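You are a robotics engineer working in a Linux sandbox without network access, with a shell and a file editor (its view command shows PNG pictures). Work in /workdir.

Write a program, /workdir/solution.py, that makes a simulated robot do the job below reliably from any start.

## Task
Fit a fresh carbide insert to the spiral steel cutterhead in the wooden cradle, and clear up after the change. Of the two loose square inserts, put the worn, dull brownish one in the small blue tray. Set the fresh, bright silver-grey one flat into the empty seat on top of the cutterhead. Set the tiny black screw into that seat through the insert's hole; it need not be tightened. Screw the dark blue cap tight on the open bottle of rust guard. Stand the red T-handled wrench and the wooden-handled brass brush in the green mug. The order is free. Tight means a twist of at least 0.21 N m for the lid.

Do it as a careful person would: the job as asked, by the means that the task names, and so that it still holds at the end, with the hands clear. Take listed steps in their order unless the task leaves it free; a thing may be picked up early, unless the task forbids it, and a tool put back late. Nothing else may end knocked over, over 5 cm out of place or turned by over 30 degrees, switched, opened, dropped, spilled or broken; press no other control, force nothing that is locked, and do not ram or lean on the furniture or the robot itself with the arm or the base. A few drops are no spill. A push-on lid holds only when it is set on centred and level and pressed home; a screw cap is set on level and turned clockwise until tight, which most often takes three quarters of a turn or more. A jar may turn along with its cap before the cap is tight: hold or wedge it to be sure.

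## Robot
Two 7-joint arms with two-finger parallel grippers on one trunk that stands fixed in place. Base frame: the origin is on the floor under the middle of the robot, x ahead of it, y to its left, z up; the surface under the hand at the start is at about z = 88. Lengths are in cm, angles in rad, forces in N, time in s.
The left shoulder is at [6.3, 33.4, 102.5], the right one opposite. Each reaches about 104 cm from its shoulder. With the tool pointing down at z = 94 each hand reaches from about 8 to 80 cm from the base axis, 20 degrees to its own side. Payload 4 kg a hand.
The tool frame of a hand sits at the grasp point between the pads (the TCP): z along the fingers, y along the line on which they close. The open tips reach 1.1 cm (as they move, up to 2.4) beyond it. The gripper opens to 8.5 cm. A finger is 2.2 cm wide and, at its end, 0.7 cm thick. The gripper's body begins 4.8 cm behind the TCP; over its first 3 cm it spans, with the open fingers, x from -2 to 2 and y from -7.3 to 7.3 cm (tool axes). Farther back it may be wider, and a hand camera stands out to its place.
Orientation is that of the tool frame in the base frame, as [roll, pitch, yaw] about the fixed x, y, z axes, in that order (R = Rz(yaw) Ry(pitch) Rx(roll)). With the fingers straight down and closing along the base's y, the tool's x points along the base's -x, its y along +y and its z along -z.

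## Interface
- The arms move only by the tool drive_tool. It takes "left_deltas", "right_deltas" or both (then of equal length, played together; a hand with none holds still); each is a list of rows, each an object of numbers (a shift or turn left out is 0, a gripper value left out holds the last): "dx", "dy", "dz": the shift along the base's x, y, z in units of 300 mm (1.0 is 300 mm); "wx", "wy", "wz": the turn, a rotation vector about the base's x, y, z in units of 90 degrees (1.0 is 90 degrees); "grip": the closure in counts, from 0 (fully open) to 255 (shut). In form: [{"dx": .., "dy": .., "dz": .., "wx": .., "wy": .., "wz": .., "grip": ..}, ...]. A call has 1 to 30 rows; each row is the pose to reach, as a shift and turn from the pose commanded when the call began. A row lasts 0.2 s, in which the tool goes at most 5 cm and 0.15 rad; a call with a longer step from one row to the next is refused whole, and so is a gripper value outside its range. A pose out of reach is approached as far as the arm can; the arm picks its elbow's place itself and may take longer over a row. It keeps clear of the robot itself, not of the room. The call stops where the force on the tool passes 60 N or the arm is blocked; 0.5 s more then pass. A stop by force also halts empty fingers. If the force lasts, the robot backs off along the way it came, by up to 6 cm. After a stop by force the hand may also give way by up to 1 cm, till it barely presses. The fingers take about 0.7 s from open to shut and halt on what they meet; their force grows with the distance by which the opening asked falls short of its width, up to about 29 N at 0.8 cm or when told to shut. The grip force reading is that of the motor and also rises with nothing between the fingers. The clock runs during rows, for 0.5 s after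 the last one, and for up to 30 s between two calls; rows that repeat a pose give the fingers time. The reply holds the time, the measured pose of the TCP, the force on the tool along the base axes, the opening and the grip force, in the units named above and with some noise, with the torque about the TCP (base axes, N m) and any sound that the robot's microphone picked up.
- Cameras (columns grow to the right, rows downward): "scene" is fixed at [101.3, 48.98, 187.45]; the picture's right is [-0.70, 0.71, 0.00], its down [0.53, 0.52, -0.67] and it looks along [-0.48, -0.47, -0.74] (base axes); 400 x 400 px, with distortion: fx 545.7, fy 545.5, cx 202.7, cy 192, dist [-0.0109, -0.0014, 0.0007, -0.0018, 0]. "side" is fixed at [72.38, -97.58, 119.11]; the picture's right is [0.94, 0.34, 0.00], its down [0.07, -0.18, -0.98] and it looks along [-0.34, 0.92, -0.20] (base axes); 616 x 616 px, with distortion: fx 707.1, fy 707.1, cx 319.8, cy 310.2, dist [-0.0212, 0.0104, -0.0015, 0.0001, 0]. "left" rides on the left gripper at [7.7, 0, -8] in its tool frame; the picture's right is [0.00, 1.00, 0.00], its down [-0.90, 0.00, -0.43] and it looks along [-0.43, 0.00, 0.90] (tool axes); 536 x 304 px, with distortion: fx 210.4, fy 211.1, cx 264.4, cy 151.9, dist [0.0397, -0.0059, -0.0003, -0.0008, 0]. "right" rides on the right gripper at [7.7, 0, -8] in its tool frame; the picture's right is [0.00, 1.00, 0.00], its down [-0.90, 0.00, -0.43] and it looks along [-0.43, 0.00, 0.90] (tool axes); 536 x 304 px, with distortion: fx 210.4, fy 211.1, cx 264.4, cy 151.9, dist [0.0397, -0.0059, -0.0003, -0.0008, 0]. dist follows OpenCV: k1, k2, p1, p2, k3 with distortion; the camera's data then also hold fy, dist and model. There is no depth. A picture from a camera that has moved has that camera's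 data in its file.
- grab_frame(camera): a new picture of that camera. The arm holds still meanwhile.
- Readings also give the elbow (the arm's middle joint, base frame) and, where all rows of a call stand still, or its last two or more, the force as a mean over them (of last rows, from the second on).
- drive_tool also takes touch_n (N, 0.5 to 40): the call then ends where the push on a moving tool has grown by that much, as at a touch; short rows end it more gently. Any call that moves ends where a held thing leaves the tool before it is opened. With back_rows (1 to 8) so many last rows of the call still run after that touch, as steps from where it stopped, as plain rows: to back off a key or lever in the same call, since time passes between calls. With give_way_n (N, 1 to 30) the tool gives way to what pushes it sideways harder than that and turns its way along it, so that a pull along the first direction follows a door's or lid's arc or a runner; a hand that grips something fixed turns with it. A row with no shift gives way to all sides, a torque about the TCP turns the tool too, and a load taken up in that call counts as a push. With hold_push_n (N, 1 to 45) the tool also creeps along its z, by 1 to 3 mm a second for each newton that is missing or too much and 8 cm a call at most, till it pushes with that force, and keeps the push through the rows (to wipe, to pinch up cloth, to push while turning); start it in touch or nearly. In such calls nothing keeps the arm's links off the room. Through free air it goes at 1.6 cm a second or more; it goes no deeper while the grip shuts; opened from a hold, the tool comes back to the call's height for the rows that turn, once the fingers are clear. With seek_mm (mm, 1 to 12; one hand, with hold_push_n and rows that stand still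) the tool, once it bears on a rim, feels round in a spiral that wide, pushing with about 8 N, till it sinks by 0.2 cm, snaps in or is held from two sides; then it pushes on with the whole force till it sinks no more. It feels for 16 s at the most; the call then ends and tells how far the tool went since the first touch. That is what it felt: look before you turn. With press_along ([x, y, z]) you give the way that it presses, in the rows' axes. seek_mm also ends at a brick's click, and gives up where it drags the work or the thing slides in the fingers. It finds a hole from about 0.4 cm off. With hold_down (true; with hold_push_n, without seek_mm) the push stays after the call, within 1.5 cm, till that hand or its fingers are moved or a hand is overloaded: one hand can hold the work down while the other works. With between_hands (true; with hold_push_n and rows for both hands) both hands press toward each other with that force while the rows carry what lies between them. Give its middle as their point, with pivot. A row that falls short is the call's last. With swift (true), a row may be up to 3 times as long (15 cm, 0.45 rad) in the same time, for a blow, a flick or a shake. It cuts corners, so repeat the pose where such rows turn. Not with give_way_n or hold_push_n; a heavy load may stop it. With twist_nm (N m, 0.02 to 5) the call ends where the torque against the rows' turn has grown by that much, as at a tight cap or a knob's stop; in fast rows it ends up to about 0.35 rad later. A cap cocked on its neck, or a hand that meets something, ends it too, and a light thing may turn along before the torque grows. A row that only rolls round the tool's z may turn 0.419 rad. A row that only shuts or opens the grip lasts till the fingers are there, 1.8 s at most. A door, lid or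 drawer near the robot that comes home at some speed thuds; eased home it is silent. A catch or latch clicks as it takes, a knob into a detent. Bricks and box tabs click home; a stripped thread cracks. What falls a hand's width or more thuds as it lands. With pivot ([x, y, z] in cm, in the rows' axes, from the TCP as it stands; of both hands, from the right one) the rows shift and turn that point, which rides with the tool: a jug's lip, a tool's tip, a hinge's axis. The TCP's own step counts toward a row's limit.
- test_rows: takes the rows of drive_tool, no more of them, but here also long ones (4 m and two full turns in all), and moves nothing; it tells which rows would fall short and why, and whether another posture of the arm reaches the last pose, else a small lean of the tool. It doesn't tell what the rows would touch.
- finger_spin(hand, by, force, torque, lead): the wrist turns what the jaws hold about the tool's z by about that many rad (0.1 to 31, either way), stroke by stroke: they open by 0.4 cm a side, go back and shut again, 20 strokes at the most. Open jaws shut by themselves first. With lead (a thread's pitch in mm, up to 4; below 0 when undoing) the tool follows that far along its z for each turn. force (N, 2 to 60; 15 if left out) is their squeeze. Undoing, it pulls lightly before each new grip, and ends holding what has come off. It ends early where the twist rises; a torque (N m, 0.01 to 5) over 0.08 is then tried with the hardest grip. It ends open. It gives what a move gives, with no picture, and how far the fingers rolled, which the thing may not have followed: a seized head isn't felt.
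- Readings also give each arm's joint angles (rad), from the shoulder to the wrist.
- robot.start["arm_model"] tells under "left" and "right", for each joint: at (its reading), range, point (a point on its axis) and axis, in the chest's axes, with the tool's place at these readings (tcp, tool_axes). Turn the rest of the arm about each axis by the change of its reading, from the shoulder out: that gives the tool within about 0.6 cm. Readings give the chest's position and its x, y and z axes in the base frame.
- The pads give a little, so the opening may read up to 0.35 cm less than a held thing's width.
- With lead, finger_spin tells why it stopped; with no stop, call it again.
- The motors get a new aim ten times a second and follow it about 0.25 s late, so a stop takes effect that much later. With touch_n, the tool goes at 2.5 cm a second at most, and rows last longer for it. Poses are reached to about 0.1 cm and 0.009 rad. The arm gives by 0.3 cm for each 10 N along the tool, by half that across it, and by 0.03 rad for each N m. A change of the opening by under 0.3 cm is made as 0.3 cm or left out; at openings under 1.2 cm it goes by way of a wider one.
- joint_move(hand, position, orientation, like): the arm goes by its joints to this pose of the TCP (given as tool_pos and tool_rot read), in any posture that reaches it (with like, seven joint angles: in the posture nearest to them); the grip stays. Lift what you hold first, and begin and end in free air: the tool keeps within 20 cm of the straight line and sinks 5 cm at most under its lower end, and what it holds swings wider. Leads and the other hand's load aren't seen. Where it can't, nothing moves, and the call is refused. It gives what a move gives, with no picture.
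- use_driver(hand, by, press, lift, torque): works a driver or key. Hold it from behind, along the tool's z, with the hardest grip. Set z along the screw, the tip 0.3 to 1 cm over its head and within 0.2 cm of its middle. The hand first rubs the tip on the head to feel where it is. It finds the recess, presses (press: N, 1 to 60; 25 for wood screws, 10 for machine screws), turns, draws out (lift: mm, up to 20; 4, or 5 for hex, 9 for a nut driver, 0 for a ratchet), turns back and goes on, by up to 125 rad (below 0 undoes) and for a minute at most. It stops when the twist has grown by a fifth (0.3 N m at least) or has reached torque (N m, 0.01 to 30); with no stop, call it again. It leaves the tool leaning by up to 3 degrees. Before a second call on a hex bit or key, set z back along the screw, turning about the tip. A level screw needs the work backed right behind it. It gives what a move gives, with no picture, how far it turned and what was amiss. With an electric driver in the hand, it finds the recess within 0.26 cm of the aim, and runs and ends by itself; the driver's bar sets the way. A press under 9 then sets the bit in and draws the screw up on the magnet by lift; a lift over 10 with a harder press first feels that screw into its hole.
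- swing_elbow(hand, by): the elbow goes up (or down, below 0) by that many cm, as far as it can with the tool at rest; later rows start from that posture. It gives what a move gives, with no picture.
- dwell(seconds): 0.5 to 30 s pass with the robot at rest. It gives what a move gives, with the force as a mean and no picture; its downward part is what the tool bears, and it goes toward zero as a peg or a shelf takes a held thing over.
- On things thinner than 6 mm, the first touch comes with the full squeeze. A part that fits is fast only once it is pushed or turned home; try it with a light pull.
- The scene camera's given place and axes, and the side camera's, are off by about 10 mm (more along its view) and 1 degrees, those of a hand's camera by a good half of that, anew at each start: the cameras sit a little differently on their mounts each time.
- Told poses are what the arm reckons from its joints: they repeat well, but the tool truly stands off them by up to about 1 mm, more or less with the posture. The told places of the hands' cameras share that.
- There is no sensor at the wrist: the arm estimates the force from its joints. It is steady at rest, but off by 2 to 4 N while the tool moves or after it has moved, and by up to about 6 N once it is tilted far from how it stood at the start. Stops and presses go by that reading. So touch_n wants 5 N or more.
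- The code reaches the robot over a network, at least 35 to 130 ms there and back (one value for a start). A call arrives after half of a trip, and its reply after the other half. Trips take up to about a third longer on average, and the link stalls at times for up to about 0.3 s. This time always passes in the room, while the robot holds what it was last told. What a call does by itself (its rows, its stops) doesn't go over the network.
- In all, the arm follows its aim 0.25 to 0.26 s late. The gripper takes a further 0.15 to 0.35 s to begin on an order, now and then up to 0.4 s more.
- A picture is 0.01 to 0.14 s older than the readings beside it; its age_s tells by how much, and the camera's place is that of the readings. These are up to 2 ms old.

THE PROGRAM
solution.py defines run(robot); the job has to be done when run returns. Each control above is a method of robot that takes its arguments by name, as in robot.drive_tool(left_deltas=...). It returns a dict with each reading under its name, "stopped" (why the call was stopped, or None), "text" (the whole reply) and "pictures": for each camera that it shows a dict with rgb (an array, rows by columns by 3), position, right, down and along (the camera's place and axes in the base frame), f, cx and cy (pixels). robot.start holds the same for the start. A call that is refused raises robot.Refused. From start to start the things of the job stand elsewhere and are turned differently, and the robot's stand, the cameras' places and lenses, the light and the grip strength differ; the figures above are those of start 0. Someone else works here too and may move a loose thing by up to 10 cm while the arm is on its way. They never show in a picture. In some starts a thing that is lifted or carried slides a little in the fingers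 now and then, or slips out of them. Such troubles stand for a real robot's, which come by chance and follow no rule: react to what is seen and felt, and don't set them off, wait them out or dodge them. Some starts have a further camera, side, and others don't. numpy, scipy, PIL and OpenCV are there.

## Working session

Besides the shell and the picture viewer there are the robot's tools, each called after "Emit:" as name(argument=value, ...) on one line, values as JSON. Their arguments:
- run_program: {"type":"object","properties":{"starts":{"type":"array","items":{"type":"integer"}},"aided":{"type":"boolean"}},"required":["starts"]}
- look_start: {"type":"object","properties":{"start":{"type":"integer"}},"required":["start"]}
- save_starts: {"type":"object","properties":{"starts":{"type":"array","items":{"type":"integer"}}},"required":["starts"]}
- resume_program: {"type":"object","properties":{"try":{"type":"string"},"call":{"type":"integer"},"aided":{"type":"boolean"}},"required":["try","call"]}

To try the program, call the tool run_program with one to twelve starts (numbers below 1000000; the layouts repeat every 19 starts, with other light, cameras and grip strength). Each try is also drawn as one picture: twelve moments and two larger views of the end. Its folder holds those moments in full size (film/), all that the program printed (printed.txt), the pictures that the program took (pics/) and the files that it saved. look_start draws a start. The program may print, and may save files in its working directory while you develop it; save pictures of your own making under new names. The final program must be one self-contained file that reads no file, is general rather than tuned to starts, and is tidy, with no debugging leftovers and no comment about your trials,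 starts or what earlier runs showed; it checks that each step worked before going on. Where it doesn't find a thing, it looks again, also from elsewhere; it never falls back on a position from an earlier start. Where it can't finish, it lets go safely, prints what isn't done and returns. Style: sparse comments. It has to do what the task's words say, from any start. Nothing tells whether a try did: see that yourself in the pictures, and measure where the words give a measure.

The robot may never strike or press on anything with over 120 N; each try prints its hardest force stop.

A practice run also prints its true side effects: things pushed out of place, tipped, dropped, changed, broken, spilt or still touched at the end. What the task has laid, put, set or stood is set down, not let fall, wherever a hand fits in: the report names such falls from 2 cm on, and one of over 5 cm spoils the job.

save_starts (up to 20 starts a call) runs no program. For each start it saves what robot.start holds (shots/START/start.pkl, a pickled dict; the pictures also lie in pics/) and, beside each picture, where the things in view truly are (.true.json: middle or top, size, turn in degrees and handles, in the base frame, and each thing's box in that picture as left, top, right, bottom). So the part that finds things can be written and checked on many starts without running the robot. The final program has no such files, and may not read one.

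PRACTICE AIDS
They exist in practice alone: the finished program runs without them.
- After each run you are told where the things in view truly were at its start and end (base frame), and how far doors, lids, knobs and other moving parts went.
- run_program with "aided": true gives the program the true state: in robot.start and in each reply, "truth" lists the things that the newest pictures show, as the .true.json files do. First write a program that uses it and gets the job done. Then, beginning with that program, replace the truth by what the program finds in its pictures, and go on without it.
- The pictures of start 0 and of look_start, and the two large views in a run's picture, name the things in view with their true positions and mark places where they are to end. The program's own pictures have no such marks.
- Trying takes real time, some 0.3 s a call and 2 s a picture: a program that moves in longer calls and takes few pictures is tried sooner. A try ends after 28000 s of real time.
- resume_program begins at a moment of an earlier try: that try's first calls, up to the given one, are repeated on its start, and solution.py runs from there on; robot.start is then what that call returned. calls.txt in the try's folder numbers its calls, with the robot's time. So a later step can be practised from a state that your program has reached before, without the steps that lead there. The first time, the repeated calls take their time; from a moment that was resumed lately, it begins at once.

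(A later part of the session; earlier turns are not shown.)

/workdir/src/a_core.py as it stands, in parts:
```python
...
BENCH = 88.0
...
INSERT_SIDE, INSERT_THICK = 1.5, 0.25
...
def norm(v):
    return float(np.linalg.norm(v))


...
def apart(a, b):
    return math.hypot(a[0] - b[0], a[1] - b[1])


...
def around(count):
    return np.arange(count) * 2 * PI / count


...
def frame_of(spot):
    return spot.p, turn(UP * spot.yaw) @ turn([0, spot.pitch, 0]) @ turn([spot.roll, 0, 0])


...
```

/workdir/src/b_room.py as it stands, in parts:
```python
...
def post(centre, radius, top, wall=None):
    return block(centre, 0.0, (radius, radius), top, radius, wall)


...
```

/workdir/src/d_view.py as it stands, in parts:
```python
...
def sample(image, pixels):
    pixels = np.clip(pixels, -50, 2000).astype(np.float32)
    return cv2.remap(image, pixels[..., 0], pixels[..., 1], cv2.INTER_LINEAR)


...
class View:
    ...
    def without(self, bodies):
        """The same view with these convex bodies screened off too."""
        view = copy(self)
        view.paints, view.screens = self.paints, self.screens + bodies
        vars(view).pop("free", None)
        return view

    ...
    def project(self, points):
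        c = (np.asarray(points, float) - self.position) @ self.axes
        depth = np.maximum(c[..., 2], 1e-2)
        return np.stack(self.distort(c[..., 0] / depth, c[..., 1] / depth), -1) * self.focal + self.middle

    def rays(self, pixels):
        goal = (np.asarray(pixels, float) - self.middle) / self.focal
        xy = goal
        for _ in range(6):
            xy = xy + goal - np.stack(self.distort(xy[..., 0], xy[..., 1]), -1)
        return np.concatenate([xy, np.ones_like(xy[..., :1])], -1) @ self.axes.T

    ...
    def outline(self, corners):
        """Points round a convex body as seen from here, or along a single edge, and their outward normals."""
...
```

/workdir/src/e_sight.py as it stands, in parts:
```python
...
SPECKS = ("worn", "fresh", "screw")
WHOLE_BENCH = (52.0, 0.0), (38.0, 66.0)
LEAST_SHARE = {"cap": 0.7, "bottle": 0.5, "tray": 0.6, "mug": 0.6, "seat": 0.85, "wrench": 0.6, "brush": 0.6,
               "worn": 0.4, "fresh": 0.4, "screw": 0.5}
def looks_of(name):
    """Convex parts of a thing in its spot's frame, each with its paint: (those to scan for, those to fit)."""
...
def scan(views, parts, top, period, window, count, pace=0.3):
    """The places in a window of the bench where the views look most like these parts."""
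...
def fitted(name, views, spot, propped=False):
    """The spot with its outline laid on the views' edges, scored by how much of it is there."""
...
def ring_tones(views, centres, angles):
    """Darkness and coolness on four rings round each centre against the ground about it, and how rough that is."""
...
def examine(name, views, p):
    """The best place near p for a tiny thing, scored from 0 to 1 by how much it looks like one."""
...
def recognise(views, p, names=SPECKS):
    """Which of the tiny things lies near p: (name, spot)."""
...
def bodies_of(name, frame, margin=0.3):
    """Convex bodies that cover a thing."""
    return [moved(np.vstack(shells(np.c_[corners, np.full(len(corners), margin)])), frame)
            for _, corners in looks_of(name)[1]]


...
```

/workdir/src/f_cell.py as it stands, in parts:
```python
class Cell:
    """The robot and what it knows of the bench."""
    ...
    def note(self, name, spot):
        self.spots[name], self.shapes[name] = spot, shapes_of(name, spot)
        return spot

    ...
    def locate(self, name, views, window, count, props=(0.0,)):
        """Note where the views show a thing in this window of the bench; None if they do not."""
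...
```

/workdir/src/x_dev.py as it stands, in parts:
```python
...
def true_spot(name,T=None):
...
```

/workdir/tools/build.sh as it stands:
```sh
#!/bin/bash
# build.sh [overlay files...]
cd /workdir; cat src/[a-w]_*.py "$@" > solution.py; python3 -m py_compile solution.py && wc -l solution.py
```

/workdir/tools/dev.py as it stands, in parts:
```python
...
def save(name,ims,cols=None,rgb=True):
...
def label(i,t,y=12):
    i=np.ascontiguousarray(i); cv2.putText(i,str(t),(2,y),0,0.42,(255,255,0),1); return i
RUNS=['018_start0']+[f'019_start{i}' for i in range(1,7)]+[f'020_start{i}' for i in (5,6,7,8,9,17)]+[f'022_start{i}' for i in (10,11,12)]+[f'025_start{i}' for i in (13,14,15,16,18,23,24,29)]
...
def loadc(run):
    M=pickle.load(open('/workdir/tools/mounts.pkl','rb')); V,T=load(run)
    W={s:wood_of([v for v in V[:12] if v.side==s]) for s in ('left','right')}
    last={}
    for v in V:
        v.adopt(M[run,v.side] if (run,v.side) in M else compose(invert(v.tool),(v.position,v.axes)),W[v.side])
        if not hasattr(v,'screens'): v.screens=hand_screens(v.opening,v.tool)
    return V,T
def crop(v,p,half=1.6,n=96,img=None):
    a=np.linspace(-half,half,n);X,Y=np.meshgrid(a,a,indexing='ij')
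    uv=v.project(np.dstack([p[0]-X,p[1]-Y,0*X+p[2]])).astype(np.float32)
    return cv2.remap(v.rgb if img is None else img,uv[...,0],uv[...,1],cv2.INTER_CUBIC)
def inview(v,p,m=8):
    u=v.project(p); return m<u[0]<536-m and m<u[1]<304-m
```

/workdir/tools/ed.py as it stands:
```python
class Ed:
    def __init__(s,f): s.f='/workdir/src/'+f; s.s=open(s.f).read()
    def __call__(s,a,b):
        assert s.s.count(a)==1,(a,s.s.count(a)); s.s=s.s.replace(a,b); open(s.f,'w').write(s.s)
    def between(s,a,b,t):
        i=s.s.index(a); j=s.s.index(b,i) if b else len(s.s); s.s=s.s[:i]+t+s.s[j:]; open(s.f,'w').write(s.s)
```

```bash
cd /workdir/tools && cat > e32.py <<'EOF'
from ed import *
R=Ed('e_sight.py')
R.between('        found = [(kind, spot) for kind, spot in (recognise','    found, period','''        return [(spot.score, spot) for kind, spot in (recognise(views, guess.p) for guess in guesses)
                if kind == name and spot.score > LEAST_SHARE[name]]
''')
EOF
python e32.py && cat > t14.py <<'EOF'
from dev import *
NEW=[os.path.basename(d) for d in sorted(glob.glob('/workdir/runs/02[67]_*')+glob.glob('/workdir/runs/030_*'))]
D=[]
for r in RUNS+NEW:
    V,T=(load if r in NEW else loadc)(r); S=V[:12]
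    guesses = scan(S, looks_of('worn')[0], BENCH + INSERT_THICK, 1e-6, WHOLE_BENCH, 36)
    t=true_spot('worn',V[11].truth)
    if r=='025_start18': print([true_spot('screw',v.truth).p for v in (V[0],V[5],V[11])], recognise(S,true_spot('screw',V[11].truth).p))
    for g in guesses:
        e=examine('worn',S,g.p)
        if e.score<0.2: continue
        f=fitted('worn',S,e)
        if f.score*e.score<0.25: continue
        tones,rough=ring_tones(S,f.p[None],around(24))
        vs=sorted([v for v in S if inview(v,f.p) and sample(v.free,v.project(f.p[None,None]))>0.9],key=lambda v:norm(v.position-f.p))[:2]
        D.append(dict(r=r,true=apart(t.p,f.p)<1,e=e.score,f=f.score,g=g.score,tones=tones[0],rough=rough[0],p=f.p,yaw=f.yaw,crops=[crop(v,f.p,2.0,64) for v in vs]))
pickle.dump(D,open('worn.pkl','wb'))
for tr in (True,False):
    L=sorted([d for d in D if d['true']==tr],key=lambda d:d['e']*d['f']*(1 if tr else -1))[:14]
    for d in L: print(tr,d['r'][-10:],'%.2f %.2f g%.2f'%(d['e'],d['f'],d['g']),d['tones'].mean(1)[:4,0].round(2),d['tones'].mean(1)[:4,1].round(2),'%.3f'%d['rough'])
ims=[]
for tr in (True,False):
    L=sorted([d for d in D if d['true']==tr],key=lambda d:d['e']*d['f']*(1 if tr else -1))[:14]
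    for k in (0,1): ims+=[d['crops'][min(k,len(d['crops'])-1)] for d in L]
save('a',ims,14)
EOF
time python t14.py
```

```text
[array([25.4, 20.3, 88.8]), array([25.4, 20.3, 88.8]), array([25.4, 20.3, 88.8])] (None, Spot(p=array([25.4, 20.3, 88.8]), yaw=0.0, score=0.0, pitch=0.0, roll=0.0))
True 020_start7 0.69 0.68 g0.45 [0.25 0.28 0.11 0.05] [0.02 0.01 0.04 0.02] 0.023
True 25_start16 0.72 0.81 g0.44 [0.25 0.28 0.19 0.08] [0.02 0.01 0.02 0.02] 0.019
True 30_start20 0.67 0.93 g0.40 [0.29 0.27 0.13 0.07] [0.03 0.05 0.07 0.03] 0.042
True 30_start23 0.80 0.81 g0.49 [0.3  0.31 0.19 0.08] [0.01 0.01 0.02 0.02] 0.018
True 22_start11 0.89 0.82 g0.52 [0.27 0.33 0.17 0.08] [ 0.01 -0.    0.02  0.01] 0.018
True 027_start6 1.00 0.74 g0.38 [0.22 0.31 0.08 0.05] [0.03 0.03 0.07 0.04] 0.028
True 20_start17 1.00 0.76 g0.47 [0.23 0.33 0.18 0.08] [ 0.01 -0.    0.02  0.02] 0.020
True 25_start14 1.00 0.77 g0.47 [0.19 0.34 0.17 0.07] [ 0.02 -0.    0.03  0.02] 0.019
True 020_start9 0.93 0.84 g0.42 [0.21 0.25 0.2  0.08] [0.   0.01 0.02 0.02] 0.024
True 019_start6 1.00 0.78 g0.41 [0.28 0.33 0.09 0.05] [0.03 0.03 0.08 0.04] 0.028
True 25_start24 0.92 0.86 g0.48 [0.23 0.29 0.19 0.08] [0.03 0.01 0.02 0.02] 0.021
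True 30_start26 1.00 0.80 g0.48 [0.3  0.36 0.1  0.06] [ 0.02 -0.01  0.05  0.02] 0.024
True 020_start6 1.00 0.80 g0.41 [0.23 0.3  0.09 0.05] [0.02 0.03 0.07 0.04] 0.027
True 027_start4 1.00 0.81 g0.50 [0.24 0.4  0.2  0.09] [ 0.02 -0.02  0.02  0.01] 0.018
False 027_start2 0.82 0.79 g0.36 [0.42 0.39 0.16 0.  ] [0.19 0.18 0.11 0.05] 0.028
False 026_start0 0.69 0.89 g0.37 [0.47 0.34 0.15 0.  ] [0.18 0.13 0.1  0.06] 0.052
False 019_start2 0.76 0.79 g0.35 [0.41 0.38 0.19 0.02] [0.19 0.19 0.15 0.05] 0.027
False 019_start2 1.00 0.59 g0.36 [0. 0. 0. 0.] [0. 0. 0. 0.] 1.000
False 25_start14 0.94 0.60 g0.60 [0.84 0.57 0.26 0.06] [0.1  0.05 0.02 0.01] 0.018
False 22_start12 0.98 0.57 g0.61 [0.84 0.5  0.22 0.06] [0.09 0.05 0.03 0.01] 0.019
False 019_start6 0.90 0.60 g0.57 [0.85 0.51 0.2  0.04] [0.13 0.07 0.03 0.01] 0.034
False 018_start0 0.59 0.88 g0.37 [0.46 0.38 0.15 0.01] [0.19 0.17 0.12 0.06] 0.046
False 25_start24 0.66 0.79 g0.33 [1.65 1.69 1.44 0.74] [-0.31 -0.34 -0.35 -0.16] 0.029
False 30_start20 0.64 0.79 g0.34 [1.75 1.76 1.58 0.97] [-0.37 -0.37 -0.36 -0.21] 0.035
False 30_start24 0.59 0.83 g0.34 [0.45 0.33 0.17 0.03] [0.16 0.15 0.12 0.07] 0.055
False 25_start15 0.82 0.59 g0.57 [0.87 0.51 0.21 0.06] [0.11 0.05 0.02 0.01] 0.024
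False 027_start2 1.00 0.48 g0.36 [0. 0. 0. 0.] [0. 0. 0. 0.] 1.000
False 027_start3 1.00 0.48 g0.56 [0.59 0.45 0.26 0.08] [0.06 0.05 0.03 0.01] 0.019Traceback (most recent call last):
  File "/workdir/tools/t14.py", line 24, in <module>
    for k in (0,1): ims+=[d['crops'][min(k,len(d['crops'])-1)] for d in L]
                          ~~~~~~~~~~^^^^^^^^^^^^^^^^^^^^^^^^^^
IndexError: list index out of range

real	0m38.138s
user	0m38.253s
sys	0m0.388s
```

View /workdir/view/a.png

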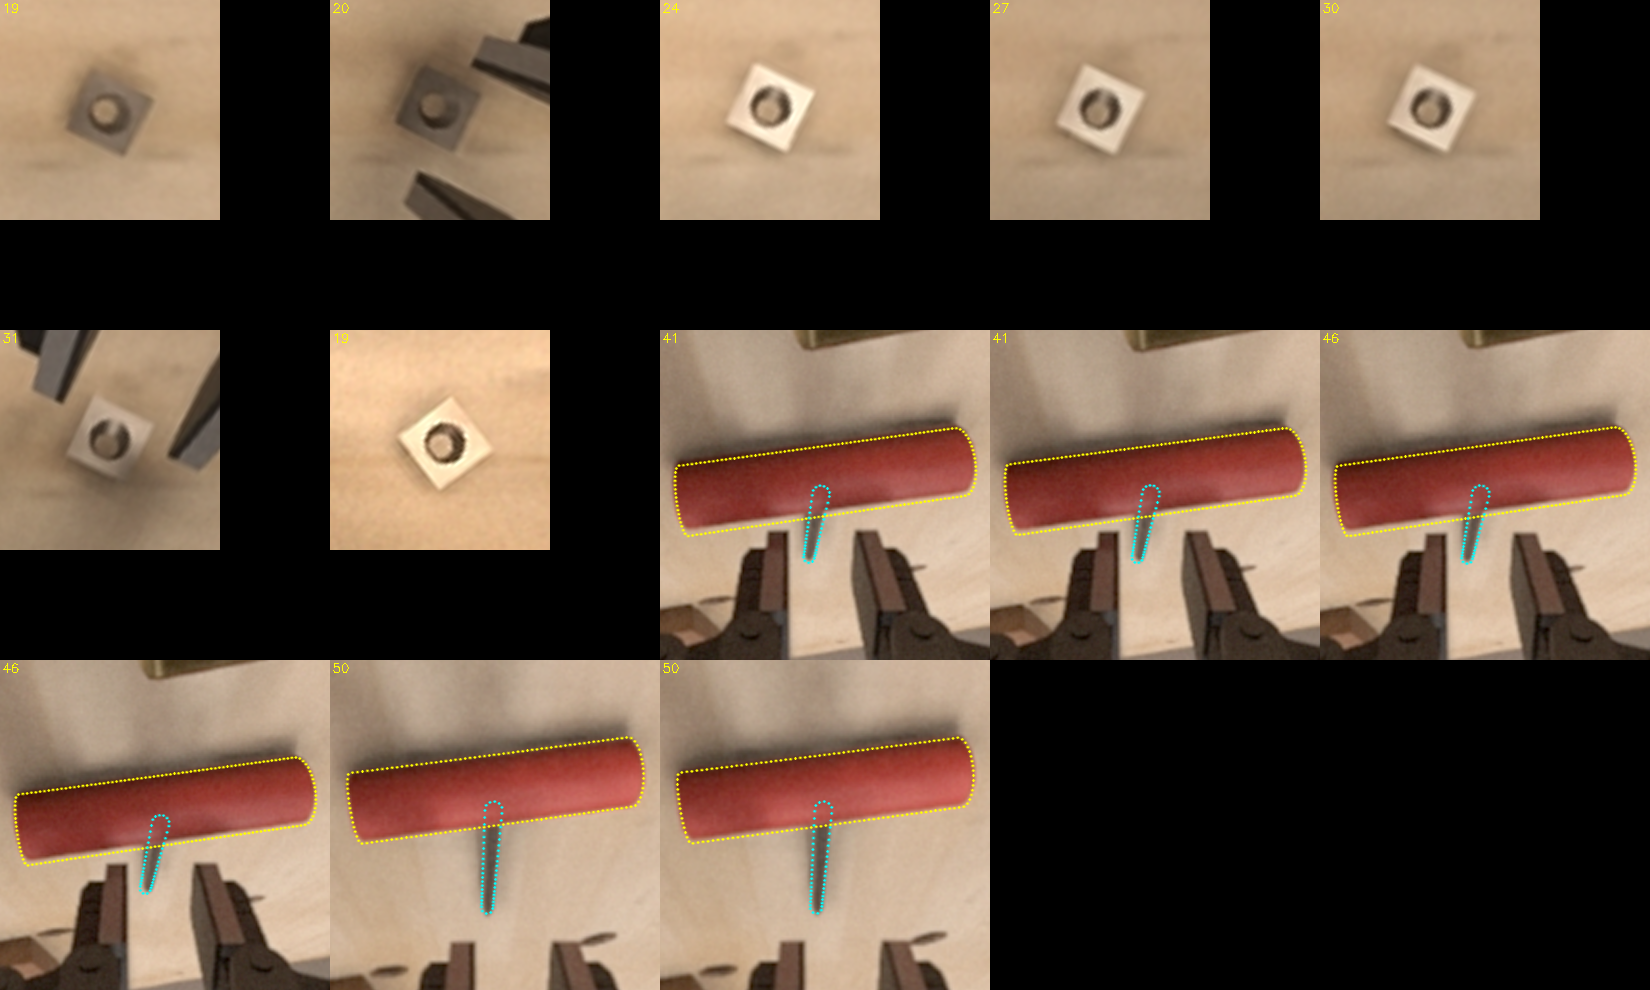

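```bash
cd /workdir/tools && cat > t15.py <<'EOF'
from dev import *
V,T=loadc('025_start18'); S=V[:12]; t=true_spot('screw',V[11].truth)
print(examine('screw',S,t.p))
ims=[label(crop(v,t.p,4,150),'%d %.1f'%(i,sample(v.free,v.project(t.p[None,None]))[0,0])) for i,v in enumerate(S) if inview(v,t.p)]
tones,rough=ring_tones(S,t.p[None],around(24)); print(tones[0].mean(1).T,rough)
print(fitted('screw',S,t))
print([ (v.tag) for v in V[:30]])
save('a',ims,6)
EOF
python t15.py; grep -n -i "screw\|survey" ../runs/025_start18/log.txt | head -20 | cut -c1-160
```

```text
Spot(p=array([25.34, 20.24, 88.77]), yaw=0.0, score=np.float64(0.0), pitch=0.0, roll=0.0)
[[ 0.356  0.197  0.065  0.013  0.   ]
 [ 0.092  0.042  0.019  0.005 -0.   ]] [0.024]
Spot(p=array([25.323, 20.257, 88.8  ]), yaw=np.float64(1.2915436464758039), score=0.5263157894736842, pitch=np.float64(0.0), roll=np.float64(0.0))
['start', 'start', 'start', 'start', 'start', 'start', 'start', 'start', 'start', 'start', 'start', 'start', 'sight cap', 'sight cap', 'hand cap', 'sight bottle', 'sight bottle', 'sight bottle', 'sight bottle', 'hand cap', 'confirm cap', 'sight worn', 'sight worn', 'hand worn', 'sight tray', 'hand worn', 'confirm worn', 'sight fresh', 'sight fresh', 'hand fresh']
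40:== step screw #114 t 230.1
41:  plan screw right 0.97 True [25.4 20.3 90.4] yaw -61 lean 0 cpu 0.39
45:  in hand screw [0.02 0.01 2.23] tilt 0 open 0.93 0.9
47:  in hand screw [ 0.06 -0.03  2.25] tilt 1 open 0.93 1.5
48:  in hand screw [ 0.04 -0.    2.21] tilt 0 open 0.93 1.0
51:   result screw {'centre': [52.9, 12.0, 95.6], 'yaw': 23.0, 'tilt': 0, 'foot_top_z': [95.2, 96.0]}
```

View /workdir/view/a.png

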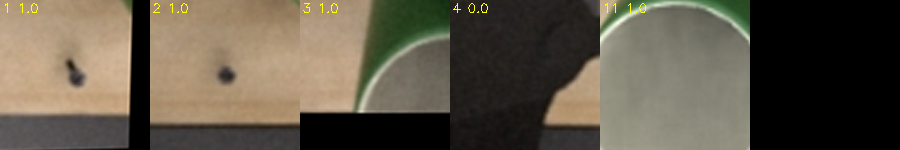

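```bash
cd /workdir && cat src/b_room.py src/d_view.py
```

```text
def fingertip(width):
    """How far the tips reach beyond the TCP at this opening."""
    return math.sqrt(5.75 ** 2 - (width / 2 - 0.57) ** 2) - 3.36


def hand_balls(width):
    """The gripper as balls (x, y, z, radius) in the tool frame; the first FINGER_BALLS are its fingers."""
    h, tip = width / 2, fingertip(width)
    knuckle, joint = np.array([h + 2.55, tip - 5.1]), np.array([5.55 + 0.16 * h, -6.4 - 0.55 * h])
    finger = [(0.6, h + 0.35, tip - 0.5, 0.5), (0.6, h + 0.4, tip - 1.3, 0.5), (0.5, h + 0.6, tip - 2.2, 0.65),
              (0.55, h + 0.75, tip - 3.2, 0.8), (0.55, h + 1.3, tip - 4.2, 0.85), (1.3, h + 0.7, tip - 4.6, 0.7)]
    finger += [(0.55, *(knuckle + (joint - knuckle) * f), 0.75) for f in (0, 0.33, 0.67, 1)]
    finger += [(1.2, h / 2 + 1, -5.5, 0.85)]
    balls = [(x * sx, y * sy, z, r) for x, y, z, r in finger for sx in (1, -1) for sy in (1, -1)]
    balls += [(0, 2.2, -7.3, 2.6), (0, -2.2, -7.3, 2.6), (0, 0, -10.5, 4.0), (7.7, 0, -10.2, 2.3), (5, 0, -11.5, 1.6),
              (-4.3, 1, -9.3, 1.8), (-4.3, -1, -9.3, 1.8), (-4.3, 0, -11, 2.2), (6.8, 2.6, -15.3, 2.5),
              (6.8, -2.6, -15.3, 2.5)] + [(0, 0, -z, 4.8) for z in (15, 19, 23, 27, 31)]
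    return np.array(balls)


FINGER_BALLS = 44
NOTHING = np.zeros((0, 4))


def placed(balls, pose):
    return np.c_[moved(balls[:, :3], pose), balls[:, 3]]


def block(centre, yaw, half, top, corner=0.0, wall=None):
    """Distance to an upright prism with round corners, hollow if it has a wall."""
    axes = turn(UP * yaw)[:, :2]

    def distance(points):
        d = np.abs((points - centre) @ axes) - half + corner
        side = np.linalg.norm(np.maximum(d, 0), axis=-1) + np.minimum(d.max(-1), 0) - corner
        if wall:
            side = np.abs(side + wall / 2) - wall / 2
        over = points[..., 2] - top
        return np.hypot(np.maximum(side, 0), np.maximum(over, 0)) + np.minimum(np.maximum(side, over), 0)
    return distance


def post(centre, radius, top, wall=None):
    return block(centre, 0.0, (radius, radius), top, radius, wall)


def bar(a, b, radius):
    def distance(points):
        f = np.clip((points - a) @ (b - a) / ((b - a) @ (b - a)), 0, 1)
        return np.linalg.norm(points - a - f[..., None] * (b - a), axis=-1) - radius
    return distance


def shapes_of(name, spot):
    p, along = spot.p, heading(spot.yaw)
    if name == "bottle":
        return [post(p, BOTTLE_WIDE / 2, BENCH + 12.5), post(p, 2.2, BENCH + 14), post(p, CAP_WIDE / 2, p[2] + 0.5)]
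    if name == "mug":
        return [post(p, MUG_WIDE / 2, p[2], 0.45), block(p + along * 5.8, spot.yaw, (1.9, 0.7), p[2] - 0.8)]
    if name == "tray":
        return [block(p, spot.yaw, TRAY_HALF, p[2], 0.3, 0.4)]
    if name == "cap":
        return [post(p, CAP_WIDE / 2, p[2])]
    if name in ("worn", "fresh"):
        return [block(p, spot.yaw, (INSERT_SIDE / 2,) * 2, p[2] + 0.4)]
    if name == "screw":
        return [post(p, SCREW_WIDE / 2, p[2])]
    if name in RODS:
        return [cloud(placed(RODS[name], frame_of(spot)))]
    if name == "seat":
        yaw = spot.yaw + HELIX + PI / 2
        core, axis = p - UP * 2.95, heading(yaw)
        ends = [core + axis * s * 10.3 for s in (1, -1)]
        return [bar(core - axis * 7.3, core + axis * 7.3, 3.3), bar(*ends, 2.0), bar(core - axis * 13, core + axis * 13, 0.9),
                block(p, yaw, (14, 4.2), BENCH + 1.2), *(block(end, yaw, (1.0, 4.2), BENCH + 4.6) for end in ends)]
    return []


HELIX = math.radians(18)
SYMMETRY = {"worn": PI / 2, "fresh": PI / 2, "screw": 1e-6, "cap": 1e-6, "bottle": 1e-6, "tray": PI,
            "seat": 2 * PI, "mug": 2 * PI, "wrench": 2 * PI, "brush": 2 * PI}

# A long tool's frame sits at the end that goes into the mug, with x along it.
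SHAFT_SLOPE = 0.062
RODS = {
    "wrench": np.array([(x, 0, (x - 11) * SHAFT_SLOPE, 0.3) for x in np.arange(0.3, 10, 0.8)]
                       + [(11, y, 0, 1.0) for y in np.arange(-3.2, 3.3, 0.8)]),
    "brush": np.array([(x, 0, z, 0.55) for x in np.arange(0.5, 19.6, 1.0) for z in (-0.35, 0.35)]
                      + [(x, 1.5, z, 0.55) for x in np.arange(0.6, 7, 1.0) for z in (-0.3, 0.3)]),
}
# The ways in which it can rest on the bench: the height and the roll of that frame.
RESTS = {"wrench": [(0.97, 0.0)], "brush": [(0.9, 0.0), (0.9, PI), (0.55, PI / 2)]}


def cloud(balls):
    def distance(points):
        return (np.linalg.norm(points[..., None, :] - balls[:, :3], axis=-1) - balls[:, 3]).min(-1)
    return distance


def ramp(values, low, high):
    return np.clip((values - low) / (high - low), 0, 1)


def sample(image, pixels):
    pixels = np.clip(pixels, -50, 2000).astype(np.float32)
    return cv2.remap(image, pixels[..., 0], pixels[..., 1], cv2.INTER_LINEAR)


def disc(radius, z=0.0):
    return heading(around(28)) * radius + UP * z


def drum(radius, low, high):
    return np.vstack([disc(radius, low), disc(radius, high)])


def brick(xs, ys, zs, corner=0.0):
    inner = np.array(list(product((xs[0] + corner, xs[1] - corner), (ys[0] + corner, ys[1] - corner), zs)))
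    return (inner[:, None] + heading(around(12 if corner else 1)) * corner).reshape(-1, 3)


def shells(balls):
    spikes = np.array([unit(spike) for spike in product((-1, 0, 1), repeat=3)])
    return [ball[:3] + spikes * (1.1 * ball[3] + 0.05) for ball in balls]


def hand_screens(width, pose):
    """Convex bodies that cover the gripper closely."""
    h, tip = width / 2, fingertip(width)
    links = hand_balls(width)[:FINGER_BALLS:4]
    bodies = [brick((-1.15, 1.15), (h - 0.04, h + 0.75), (tip - 3.9, tip - 0.1)),
              brick((-0.9, 0.9), (h + 0.6, h + 1.4), (tip - 3.9, tip - 0.9)),
              np.vstack(shells(links[3:7])), np.vstack(shells(links[5:] + [0.2, 0, 0, 0.1]))]
    return [moved(body * [1, side, 1], pose) for body in bodies for side in (1, -1)]


class View:
    """A hand camera's picture with the camera's pose and what the robot itself hides in it."""

    def __init__(self, picture, arm):
        self.rgb = np.ascontiguousarray(picture["rgb"])
        self.focal = np.array([picture["f"], picture.get("fy", picture["f"])], float)
        self.middle = np.array([picture["cx"], picture["cy"]], float)
        self.dist = np.array(picture.get("dist", np.zeros(5)), float)
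        self.tool, self.opening = arm.pose, arm.opening
        self.screens = hand_screens(arm.opening, arm.pose) + shells(arm.other.body(laden=False))
        self.adopt(arm.mount, arm.wood)

    def adopt(self, mount, wood):
        (self.position, self.axes), self.wood = compose(self.tool, mount), wood

    def without(self, bodies):
        """The same view with these convex bodies screened off too."""
        view = copy(self)
        view.paints, view.screens = self.paints, self.screens + bodies
        vars(view).pop("free", None)
        return view

    def shades(self):
        """Light, warmth (red over blue) and greenness, on a log scale."""
        mix = np.array([[1 / 3, 1, -0.5], [1 / 3, 0, 1], [1 / 3, -1, -0.5]], np.float32)
        return np.log(cv2.GaussianBlur(self.rgb.astype(np.float32), (0, 0), 0.6) + 8) @ mix

    @cached_property
    def paints(self):
        """How much each pixel is of each colour, judged against the bench's wood."""
        light, warm, green = (self.shades() - self.wood).transpose(2, 0, 1)
        woody = ramp(np.abs(warm), 0.17, 0.09) * ramp(np.abs(green), 0.055, 0.03)
        light = light - np.median(np.r_[light[(woody > 0.8) & (light > -0.7)], np.zeros(500, np.float32)])
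        edgy = ramp(np.hypot(*np.gradient(light)) + 2 * np.hypot(*np.gradient(warm)), 0.03, 0.1)
        return {
            "dark": -light, "light": light, "tone": np.dstack([-light, -warm]), "edgy": edgy,
            "wood": woody * ramp(light, -0.55, -0.35) * ramp(cv2.GaussianBlur(edgy, (0, 0), 1.0), 0.6, 0.3),
            "black": ramp(light, -0.35, -0.9) * ramp(warm, 0.2, 0.05),
            "navy": ramp(green, -0.055, -0.1) * ramp(warm, -0.1, -0.3) * ramp(light, -0.15, -0.4),
            "blue": ramp(warm, -0.45, -0.75) * ramp(green, -0.11, -0.06),
            "green": ramp(green, 0.12, 0.4) * ramp(warm, 0.25, 0.1),
            "red": ramp(green, -0.1, -0.35) * ramp(warm, -0.15, 0.1),
            "tan": ramp(warm, 0.08, 0.3) * ramp(green, -0.1, -0.01),
            "brass": ramp(warm, 0.08, 0.3) * ramp(green, 0.04, 0.11),
            "steel": ramp(warm, -0.1, -0.22) * ramp(warm, -0.5, -0.4) * ramp(np.abs(green + 0.03), 0.09, 0.05)}

    @cached_property
    def free(self):
        mask = np.ones(self.rgb.shape[:2], np.float32)
        for corners in self.screens:
            rays = corners - self.position
            if (rays @ self.axes[:, 2] > 0.1 * np.linalg.norm(rays, axis=1)).all():
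                cv2.fillConvexPoly(mask, cv2.convexHull(np.round(self.project(corners)).astype(np.int32)), 0)
        return mask

    def distort(self, x, y):
        k1, k2, p1, p2, k3 = self.dist
        r2 = np.minimum(x * x + y * y, 3.0)
        gain = 1 + r2 * (k1 + r2 * (k2 + r2 * k3))
        return (x * gain + 2 * p1 * x * y + p2 * (r2 + 2 * x * x),
                y * gain + 2 * p2 * x * y + p1 * (r2 + 2 * y * y))

    def project(self, points):
        c = (np.asarray(points, float) - self.position) @ self.axes
        depth = np.maximum(c[..., 2], 1e-2)
        return np.stack(self.distort(c[..., 0] / depth, c[..., 1] / depth), -1) * self.focal + self.middle

    def rays(self, pixels):
        goal = (np.asarray(pixels, float) - self.middle) / self.focal
        xy = goal
        for _ in range(6):
            xy = xy + goal - np.stack(self.distort(xy[..., 0], xy[..., 1]), -1)
        return np.concatenate([xy, np.ones_like(xy[..., :1])], -1) @ self.axes.T

    def hit(self, pixels, z):
        rays = self.rays(pixels)
        return self.position + rays * ((z - self.position[2]) / np.minimum(rays[..., 2:], -1e-3))

    def outline(self, corners):
        """Points round a convex body as seen from here, or along a single edge, and their outward normals."""
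        pixels = self.project(corners)
        ring = [0, 1]
        if len(corners) > 2:
            ring = cv2.convexHull(np.clip(pixels, -3000, 3000).astype(np.float32), returnPoints=False)[:, 0]
            ring = np.r_[ring, ring[0]]
        way = np.r_[0, np.cumsum(np.linalg.norm(np.diff(pixels[ring], axis=0), axis=1))]
        count = int(np.clip(way[-1] / 2, 5, 200))
        at = (np.arange(count) + 0.5) * way[-1] / count
        points, ahead = (np.stack([np.interp(at + more, way, axis) for axis in corners[ring].T], -1) for more in (0, 0.2))
        along = self.project(ahead) - self.project(points)
        return points, along[:, ::-1] * [1, -1] / np.maximum(np.linalg.norm(along, axis=1, keepdims=True), 1e-9)

    def edges(self, paint, pixels, normals, reach):
        """How far along each normal the paint falls off most steeply, and by how much; nan where it is hidden."""
        steps = np.arange(-reach - 2, reach + 2.1, 0.25)
        across = pixels[:, None] + normals[:, None] * steps[:, None]
        fall = -8 * gaussian_filter1d(sample(self.paints[paint], across), 2.5, axis=1, order=1)
        if fall.ndim > 2:
            fall = np.linalg.norm(fall * [1, 2], axis=2)
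        seen = sample(self.free, across) > 0.99
        usable = (seen[:, :-16] & seen[:, 8:-8] & seen[:, 16:]) * fall[:, 8:-8]
        peak = (usable * (1 - 0.4 * (steps[8:-8] / reach) ** 2)).argmax(1)
        rows = np.arange(len(peak))
        before, top, after = (fall[rows, peak + k] for k in (7, 8, 9))
        offsets = steps[peak + 8] + np.clip((before - after) / np.minimum(before - 2 * top + after, -1e-6), -2, 2) / 8
        return offsets, np.where(seen[:, len(steps) // 2], usable[rows, peak], np.nan)


def snap(views, parts, frame, slack, reaches):
    """Move a frame within slack (three shifts, three turns) till its parts' outlines lie on the edges seen.

    Returns the frame and the share of the outline in sight that found its edge.
    """
    slack, gone, share = np.array(slack, float), np.zeros(6), 0.0
    for reach in reaches:
        found = []
        for view, (paint, corners) in product(views, parts):
            points, normals = view.outline(moved(corners, frame))
            pixels = view.project(points)
            moves = [axis for axis in frame[1].T] + [np.cross(axis, points - frame[0]) for axis in frame[1].T]
            rates = [((view.project(points + 1e-3 * move) - pixels) * normals).sum(1) * 1e3 for move in moves]
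            found.append(np.c_[(*rates, *view.edges(paint, pixels, normals, reach))])
        found = np.vstack(found)
        found = found[np.isfinite(found[:, 7])]
        if len(found) < 8:
            return frame, 0.0
        rates, offsets, trust = found[:, :6] * slack, found[:, 6], ramp(found[:, 7], 0.04, 0.25)
        step = np.zeros(6)
        for scale in (1.0, 0.5, 0.3, 0.2, 0.2, 0.2):
            weighted = rates.T * trust / (1 + ((offsets - rates @ step) / (scale * (reach + 1))) ** 2)
            step = np.linalg.solve(weighted @ rates + 4 * np.eye(6), weighted @ offsets - 4 * gone)
        gone += step
        frame = compose(frame, (step[:3] * slack[:3], turn(step[3:] * slack[3:])))
        share = float(np.mean((found[:, 7] > 0.08) & (np.abs(offsets - rates @ step) < 1.5)))
    return frame, share


def finger_edges(width):
    """Edges of the fingertips in the tool frame, their dark side to the right: those against the bench come first."""
    h, tip = width / 2, fingertip(width) + 0.035
    edges = np.array([[(-1.1, h, tip - 3.3), (-1.1, h, tip - 0.9)], [(-0.4, h, tip), (0.4, h, tip)],
                      [(1.015, h + 0.15, tip - 0.22), (1.015, h + 0.6, tip - 0.22)],
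                      [(1.1, h + 0.13, tip - 0.8), (1.1, h + 0.13, tip - 3.5)],
                      [(1.1, h + 0.64, tip - 3.5), (1.1, h + 0.64, tip - 1.5)]])
    return [each for edge in edges for each in (edge, edge[::-1] * [1, -1, 1])]
```

```bash
cd /workdir/tools && cat > e33.py <<'EOF'
from ed import *
R=Ed('f_cell.py')
R('''        found = [(merit, spot) for merit, spot in sightings''','''        if name in SPECKS:
            views = [view.without(self.bodies(other for other in others if other not in SPECKS)) for view in views]
        found = [(merit, spot) for merit, spot in sightings''')
R('''            loose = [body for name, spot in self.spots.items() if name != "seat"
                     for body in bodies_of(name, frame_of(spot))]
''','''            loose = self.bodies(name for name in self.spots if name != "seat")
''')
R('''    def sweep_bench(self''','''    def bodies(self, names):
        return [body for name in names for body in bodies_of(name, frame_of(self.spots[name]))]

    def sweep_bench(self''')
R=Ed('d_view.py')
R.between('    def rays(self','    def outline(self','')
EOF
grep -n "\.rays(\|\.hit(" ../src/*.py; python e33.py && cat > t16.py <<'EOF'
from dev import *
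NEW=[os.path.basename(d) for d in sorted(glob.glob('/workdir/runs/02[67]_*')+glob.glob('/workdir/runs/03[0-9]_*'))]
runs=RUNS+NEW if len(sys.argv)<2 else [r for r in NEW if r.startswith(sys.argv[1])]
M={n:[] for n in SPECKS}
for r in runs:
    V,T=(load if r in NEW else loadc)(r); S=V[:12]
    c=Cell.__new__(Cell); c.spots={}; c.shapes={'robot':[post(np.array([-6.0,0,0]),4,250)]}
    for n in ('cap','bottle','tray','mug','seat'): c.note(n,true_spot(n,V[11].truth))
    for n in SPECKS:
        s=c.locate(n,S,WHOLE_BENCH,12); t=true_spot(n,V[11].truth)
        if s is None or apart(s.p,t.p)>0.5: print(r,n,s,t.p)
        else: M[n].append(s.score)
for n in M: print(n,np.sort(M[n])[:6])
EOF
time python t16.py
```

```text
../src/d_view.py:115:        rays = self.rays(pixels)
worn [0.473 0.575 0.583 0.648 0.731 0.75 ]
fresh [0.516 0.893 0.947 0.95  0.954 0.955]
screw [0.759 0.82  0.859 0.889 0.9   0.902]
real	2m52.625s
user	2m52.730s
sys	0m0.940s
```

```bash
cd /workdir && tools/build.sh src/x_dev.py
```

```text
1726 solution.py
```

Emit:
run_program(starts=[38,39,40,41,42,43])

```text
start 38: the program ran to its end; ended at 403 s after 195 calls; force stops 0; side effects: none; picture: runs/031_start38/film.png
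truly, at the start (base frame, cm): worn carbide insert middle [44.7, -28.6, 88.1], turned 27.0 degrees; insert tray middle [50.5, -13.4, 88.8], turned -170.0 degrees; carbide insert middle [44.2, -38.1, 88.1], turned 96.0 degrees; top insert seat top [52.9, 7.0, 95.2], turned -108.0 degrees; insert screw middle [46.1, -19.1, 88.4], turned 157.0 degrees; rust guard bottle middle [35.7, -49.0, 96.1], turned 50.0 degrees; star wrench middle [65.6, -16.4, 88.9], turned -129.0 degrees; mug top [33.8, 3.9, 88.7], turned 60.0 degrees; brass brush middle [61.1, 6.9, 88.9], turned -87.0 degrees; helical cutterhead middle [52.9, 8.0, 92.3], turned -90.0 degrees; mug middle [34.7, 5.5, 92.7], turned 60.0 degrees; cutterhead cradle middle [52.9, 7.0, 90.3], turned -90.0 degrees; walnut panel middle [55.9, -39.0, 88.9], turned -90.0 degrees; sanding block middle [53.4, -55.0, 89.5], turned -5.0 degrees; polishing block middle [53.4, -26.0, 89.6], turned -5.0 degrees; wax tin lid middle [45.4, -65.0, 91.6], turned -90.0 degrees
truly, at the end (base frame, cm): worn carbide insert middle [41.0, -14.5, 88.5], turned 9.0 degrees; insert tray middle [41.1, -14.5, 88.8], turned -170.0 degrees; carbide insert middle [53.0, 7.0, 95.4], turned 162.0 degrees; top insert seat top [52.9, 7.0, 95.2], turned -108.0 degrees; insert screw middle [52.9, 7.0, 95.6], turned 109.0 degrees; rust guard bottle middle [35.6, -49.0, 96.1], turned 49.0 degrees; star wrench middle [33.8, 4.6, 94.3], turned 90.0 degrees; mug top [33.8, 3.9, 88.7], turned 60.0 degrees; brass brush middle [33.2, 2.8, 98.7], turned -34.0 degrees; lid middle [35.6, -49.0, 103.8], turned -45.0 degrees; beech blank middle [32.4, -63.0, 90.0], turned -85.0 degrees; wax tin lid middle [45.4, -65.0, 91.6], turned -90.0 degrees; wax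 tin middle [45.4, -65.0, 89.9], turned -90.0 degrees; pine board middle [41.4, 74.0, 89.4], turned -90.0 degrees; sanding block middle [53.4, -55.0, 89.5], turned -5.0 degrees; low-angle block plane middle [58.4, 63.6, 90.6], turned -86.0 degrees
all done

start 39: the program ran to its end; ended at 469 s after 234 calls; force stops 0; side effects: none; picture: runs/031_start39/film.png
truly, at the start (base frame, cm): worn carbide insert middle [28.7, -27.8, 88.1], turned 154.0 degrees; insert tray middle [34.5, -3.0, 88.8], turned 115.0 degrees; carbide insert middle [29.6, -10.8, 88.1], turned 68.0 degrees; top insert seat top [52.9, 12.0, 95.2], turned -108.0 degrees; insert screw middle [28.8, 25.2, 88.4], turned -129.0 degrees; rust guard bottle middle [44.6, -24.7, 96.1], turned -12.0 degrees; star wrench middle [80.0, -13.2, 88.9], turned -78.0 degrees; mug top [38.2, 44.1, 88.7], turned 47.0 degrees; brass brush middle [61.1, 11.9, 88.9], turned -87.0 degrees; helical cutterhead middle [52.9, 13.0, 92.3], turned -90.0 degrees; lid middle [30.0, -20.0, 88.8], turned -90.0 degrees; cutterhead cradle middle [52.9, 12.0, 90.3], turned -90.0 degrees; polishing block middle [53.4, -21.0, 89.6], turned -5.0 degrees; mug middle [39.4, 45.4, 92.7], turned 47.0 degrees; walnut panel middle [55.9, -34.0, 88.9], turned -90.0 degrees; waterstone middle [52.4, 41.0, 89.8], turned -90.0 degrees
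truly, at the end (base frame, cm): worn carbide insert middle [34.4, -3.1, 88.5], turned -65.0 degrees; insert tray middle [34.5, -3.0, 88.8], turned 115.0 degrees; carbide insert middle [53.1, 11.9, 95.4], turned 72.0 degrees; top insert seat top [52.9, 12.0, 95.2], turned -108.0 degrees; insert screw middle [28.8, 25.2, 88.4], turned -129.0 degrees; rust guard bottle middle [44.7, -24.7, 96.1], turned -14.0 degrees; star wrench middle [39.1, 44.3, 94.3], turned 16.0 degrees; mug top [38.2, 44.1, 88.7], turned 47.0 degrees; brass brush middle [36.9, 43.7, 98.7], turned 49.0 degrees; beech blank middle [32.4, -58.0, 90.0], turned -85.0 degrees; mug middle [39.4, 45.4, 92.7], turned 47.0 degrees; wax tin lid middle [45.4, -60.0, 91.6], turned -90.0 degrees; wax tin middle [45.4, -60.0, 89.9], turned -90.0 degrees; lid middle [44.7, -24.7, 103.8], turned -100.0 degrees; pine board middle [41.5, 79.0, 89.4], turned -90.0 degrees; sanding block middle [53.4, -50.0, 89.5], turned -5.0 degrees
the fresh is not where it was set
the fresh is nowhere to be seen
not done: fresh, screw

start 40: the program ran to its end; ended at 486 s after 232 calls; force stops 0; side effects: none; picture: runs/031_start40/film.png
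truly, at the start (base frame, cm): worn carbide insert middle [31.0, 19.6, 88.1], turned 140.0 degrees; insert tray middle [52.1, -3.2, 88.8], turned 179.0 degrees; carbide insert middle [39.9, -11.5, 88.1], turned 64.0 degrees; top insert seat top [52.9, 22.0, 95.2], turned -108.0 degrees; insert screw middle [50.4, 2.4, 88.4], turned 20.0 degrees; rust guard bottle middle [26.3, -17.6, 96.1], turned -30.0 degrees; star wrench middle [78.1, 0.0, 88.9], turned 164.0 degrees; mug top [32.8, 12.2, 88.7], turned -179.0 degrees; brass brush middle [61.1, 21.9, 88.9], turned -87.0 degrees; lid middle [30.0, -10.0, 88.8], turned -90.0 degrees; mug middle [31.0, 12.2, 92.7], turned -179.0 degrees; polishing block middle [53.4, -11.0, 89.6], turned -5.0 degrees; helical cutterhead middle [52.9, 23.0, 92.3], turned -90.0 degrees; walnut panel middle [55.9, -24.0, 88.9], turned -90.0 degrees; cutterhead cradle middle [52.9, 22.0, 90.3], turned -90.0 degrees; sanding block middle [53.4, -40.0, 89.5], turned -5.0 degrees
truly, at the end (base frame, cm): worn carbide insert middle [52.1, -3.2, 88.5], turned -136.0 degrees; insert tray middle [52.1, -3.2, 88.8], turned 179.0 degrees; carbide insert middle [53.0, 21.9, 95.4], turned -114.0 degrees; top insert seat top [52.9, 22.0, 95.2], turned -108.0 degrees; insert screw middle [52.9, 22.0, 95.6], turned 145.0 degrees; rust guard bottle middle [26.3, -17.6, 96.1], turned -30.0 degrees; star wrench middle [32.4, 11.5, 94.3], turned -22.0 degrees; mug top [32.8, 12.2, 88.7], turned -179.0 degrees; brass brush middle [34.2, 11.6, 98.7], turned 92.0 degrees; beech blank middle [32.4, -48.0, 90.0], turned -85.0 degrees; wax tin lid middle [45.4, -50.0, 91.6], turned -90.0 degrees; wax tin middle [45.4, -50.0, 89.9], turned -90.0 degrees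; wooden mallet middle [44.4, -66.0, 91.0], turned 2.0 degrees; waterstone middle [52.4, 51.0, 89.8], turned -90.0 degrees; beeswax puck middle [56.4, -52.0, 89.1], turned -90.0 degrees; lid middle [26.3, -17.6, 103.8], turned -112.0 degrees
the wrench slipped out
all done

start 41: the program ran to its end; ended at 393 s after 203 calls; force stops 0; side effects: none; picture: runs/031_start41/film.png
truly, at the start (base frame, cm): worn carbide insert middle [37.2, -33.9, 88.1], turned -165.0 degrees; insert tray middle [48.5, -15.0, 88.8], turned -1.0 degrees; carbide insert middle [46.1, -25.9, 88.1], turned 54.0 degrees; top insert seat top [52.9, 7.0, 95.2], turned -108.0 degrees; insert screw middle [44.0, 15.2, 88.4], turned 19.0 degrees; rust guard bottle middle [37.3, -47.3, 96.1], turned -96.0 degrees; star wrench middle [76.0, -16.7, 88.9], turned -111.0 degrees; brass brush middle [61.1, 6.9, 88.9], turned -87.0 degrees; helical cutterhead middle [52.9, 8.0, 92.3], turned -90.0 degrees; lid middle [30.0, -25.0, 88.8], turned -90.0 degrees; cutterhead cradle middle [52.9, 7.0, 90.3], turned -90.0 degrees; mug middle [34.1, 25.6, 92.7], turned -98.0 degrees; polishing block middle [53.4, -26.0, 89.6], turned -5.0 degrees
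truly, at the end (base frame, cm): worn carbide insert middle [48.5, -15.0, 88.5], turned 179.0 degrees; insert tray middle [48.5, -15.0, 88.8], turned -1.0 degrees; carbide insert middle [53.0, 6.9, 95.4], turned -19.0 degrees; top insert seat top [52.9, 7.0, 95.2], turned -108.0 degrees; insert screw middle [52.9, 7.0, 95.6], turned 91.0 degrees; rust guard bottle middle [37.2, -47.2, 96.1], turned -98.0 degrees; star wrench middle [33.7, 27.9, 94.3], turned 135.0 degrees; mug top [34.3, 27.4, 88.7], turned -98.0 degrees; brass brush middle [34.9, 26.0, 98.7], turned 40.0 degrees; lid middle [37.2, -47.2, 103.9], turned 90.0 degrees; beech blank middle [32.4, -63.0, 90.0], turned -85.0 degrees; wax tin lid middle [45.4, -65.0, 91.6], turned -90.0 degrees; wax tin middle [45.4, -65.0, 89.9], turned -90.0 degrees; sanding block middle [53.4, -55.0, 89.5], turned -5.0 degrees; mug middle [34.1, 25.6, 92.7], turned -98.0 degrees; beeswax puck middle [56.4, -67.0, 89.1], turned -90.0 degrees
the fresh slipped out
all done

start 42: the program ran to its end; ended at 508 s after 250 calls; force stops 0; side effects: insert screw tipped; picture: runs/031_start42/film.png
truly, at the start (base frame, cm): worn carbide insert middle [33.7, 5.4, 88.1], turned 66.0 degrees; insert tray middle [24.9, 3.7, 88.8], turned -116.0 degrees; carbide insert middle [40.5, -26.4, 88.1], turned -25.0 degrees; top insert seat top [47.9, 17.0, 95.2], turned -108.0 degrees; insert screw middle [32.3, 20.2, 88.4], turned 158.0 degrees; rust guard bottle middle [22.4, -30.3, 96.1], turned 144.0 degrees; star wrench middle [70.5, -6.0, 88.9], turned -12.0 degrees; mug top [30.0, 48.2, 88.7], turned 65.0 degrees; brass brush middle [56.1, 16.9, 88.9], turned -87.0 degrees; helical cutterhead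 middle [47.9, 18.0, 92.3], turned -90.0 degrees; cutterhead cradle middle [47.9, 17.0, 90.3], turned -90.0 degrees; lid middle [25.0, -15.0, 88.8], turned -90.0 degrees; polishing block middle [48.4, -16.0, 89.6], turned -5.0 degrees; bench dog middle [63.4, 22.0, 89.1], turned -10.0 degrees; walnut panel middle [50.9, -29.0, 88.9], turned -90.0 degrees; waterstone middle [47.4, 46.0, 89.8], turned -90.0 degrees
truly, at the end (base frame, cm): worn carbide insert middle [25.0, 3.6, 88.5], turned 63.0 degrees; insert tray middle [24.9, 3.7, 88.8], turned -116.0 degrees; carbide insert middle [48.1, 17.0, 95.4], turned -108.0 degrees; top insert seat top [47.9, 17.0, 95.2], turned -108.0 degrees; insert screw middle [48.0, 16.8, 95.6], turned -137.0 degrees; rust guard bottle middle [22.4, -30.3, 96.1], turned 144.0 degrees; star wrench middle [30.8, 48.4, 94.3], turned 15.0 degrees; mug top [30.0, 48.2, 88.7], turned 65.0 degrees; brass brush middle [28.5, 48.4, 98.7], turned 53.0 degrees; mug middle [30.8, 49.8, 92.7], turned 65.0 degrees; wax tin lid middle [40.4, -55.0, 91.6], turned -90.0 degrees; beech blank middle [27.4, -53.0, 90.0], turned -85.0 degrees; lid middle [22.4, -30.3, 103.9], turned 0.0 degrees; wax tin middle [40.4, -55.0, 89.9], turned -90.0 degrees; wooden mallet middle [39.4, -71.0, 91.0], turned 2.0 degrees; waterstone middle [47.4, 46.0, 89.8], turned -90.0 degrees
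the screw slipped out
the screw slipped out
all done

start 43: the program ran to its end; ended at 443 s after 204 calls; force stops 0; side effects: none; picture: runs/031_start43/film.png
truly, at the start (base frame, cm): worn carbide insert middle [41.7, -23.2, 88.1], turned 82.0 degrees; insert tray middle [43.5, -13.9, 88.8], turned -86.0 degrees; carbide insert middle [58.0, -17.4, 88.1], turned 152.0 degrees; top insert seat top [52.9, 2.0, 95.2], turned -108.0 degrees; insert screw middle [34.3, -30.5, 88.4], turned 27.0 degrees; rust guard bottle middle [33.7, -40.1, 96.1], turned 55.0 degrees; star wrench middle [72.7, -23.3, 88.9], turned 159.0 degrees; mug top [28.2, 32.4, 88.7], turned -11.0 degrees; brass brush middle [61.1, 1.9, 88.9], turned -87.0 degrees; helical cutterhead middle [52.9, 3.0, 92.3], turned -90.0 degrees; cutterhead cradle middle [52.9, 2.0, 90.3], turned -90.0 degrees; lid middle [30.0, -30.0, 88.8], turned -90.0 degrees; bench dog middle [68.4, 7.0, 89.1], turned -10.0 degrees; bench dog middle [69.2, -9.1, 89.1], turned 5.0 degrees; polishing block middle [53.4, -31.0, 89.6], turned -5.0 degrees; waterstone middle [52.4, 31.0, 89.8], turned -90.0 degrees
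truly, at the end (base frame, cm): worn carbide insert middle [43.5, -13.8, 88.5], turned -86.0 degrees; insert tray middle [43.5, -13.9, 88.8], turned -86.0 degrees; carbide insert middle [53.0, 2.0, 95.4], turned 163.0 degrees; top insert seat top [52.9, 2.0, 95.2], turned -108.0 degrees; rust guard bottle middle [33.8, -40.2, 96.1], turned 59.0 degrees; star wrench middle [27.3, 32.5, 94.3], turned 179.0 degrees; mug top [28.2, 32.4, 88.7], turned -11.0 degrees; brass brush middle [29.8, 31.3, 98.7], turned 158.0 degrees; lid middle [33.8, -40.2, 103.8], turned 47.0 degrees; beech blank middle [32.4, -68.0, 90.0], turned -85.0 degrees; wax tin lid middle [45.4, -70.0, 91.6], turned -90.0 degrees; pine board middle [41.4, 69.0, 89.4], turned -90.0 degrees; wax tin middle [45.4, -70.0, 89.9], turned -90.0 degrees; mug middle [30.0, 32.1, 92.7], turned -11.0 degrees; sanding block middle [53.4, -60.0, 89.5], turned -5.0 degrees; pegged joint middle [33.4, 84.0, 90.2], turned -90.0 degrees
truly, parts that move: walnut peg slides from 0 (shut) to 20 (open) mm: 0 at the start, 0 to 0 on the way, 0 at the end
all done
```

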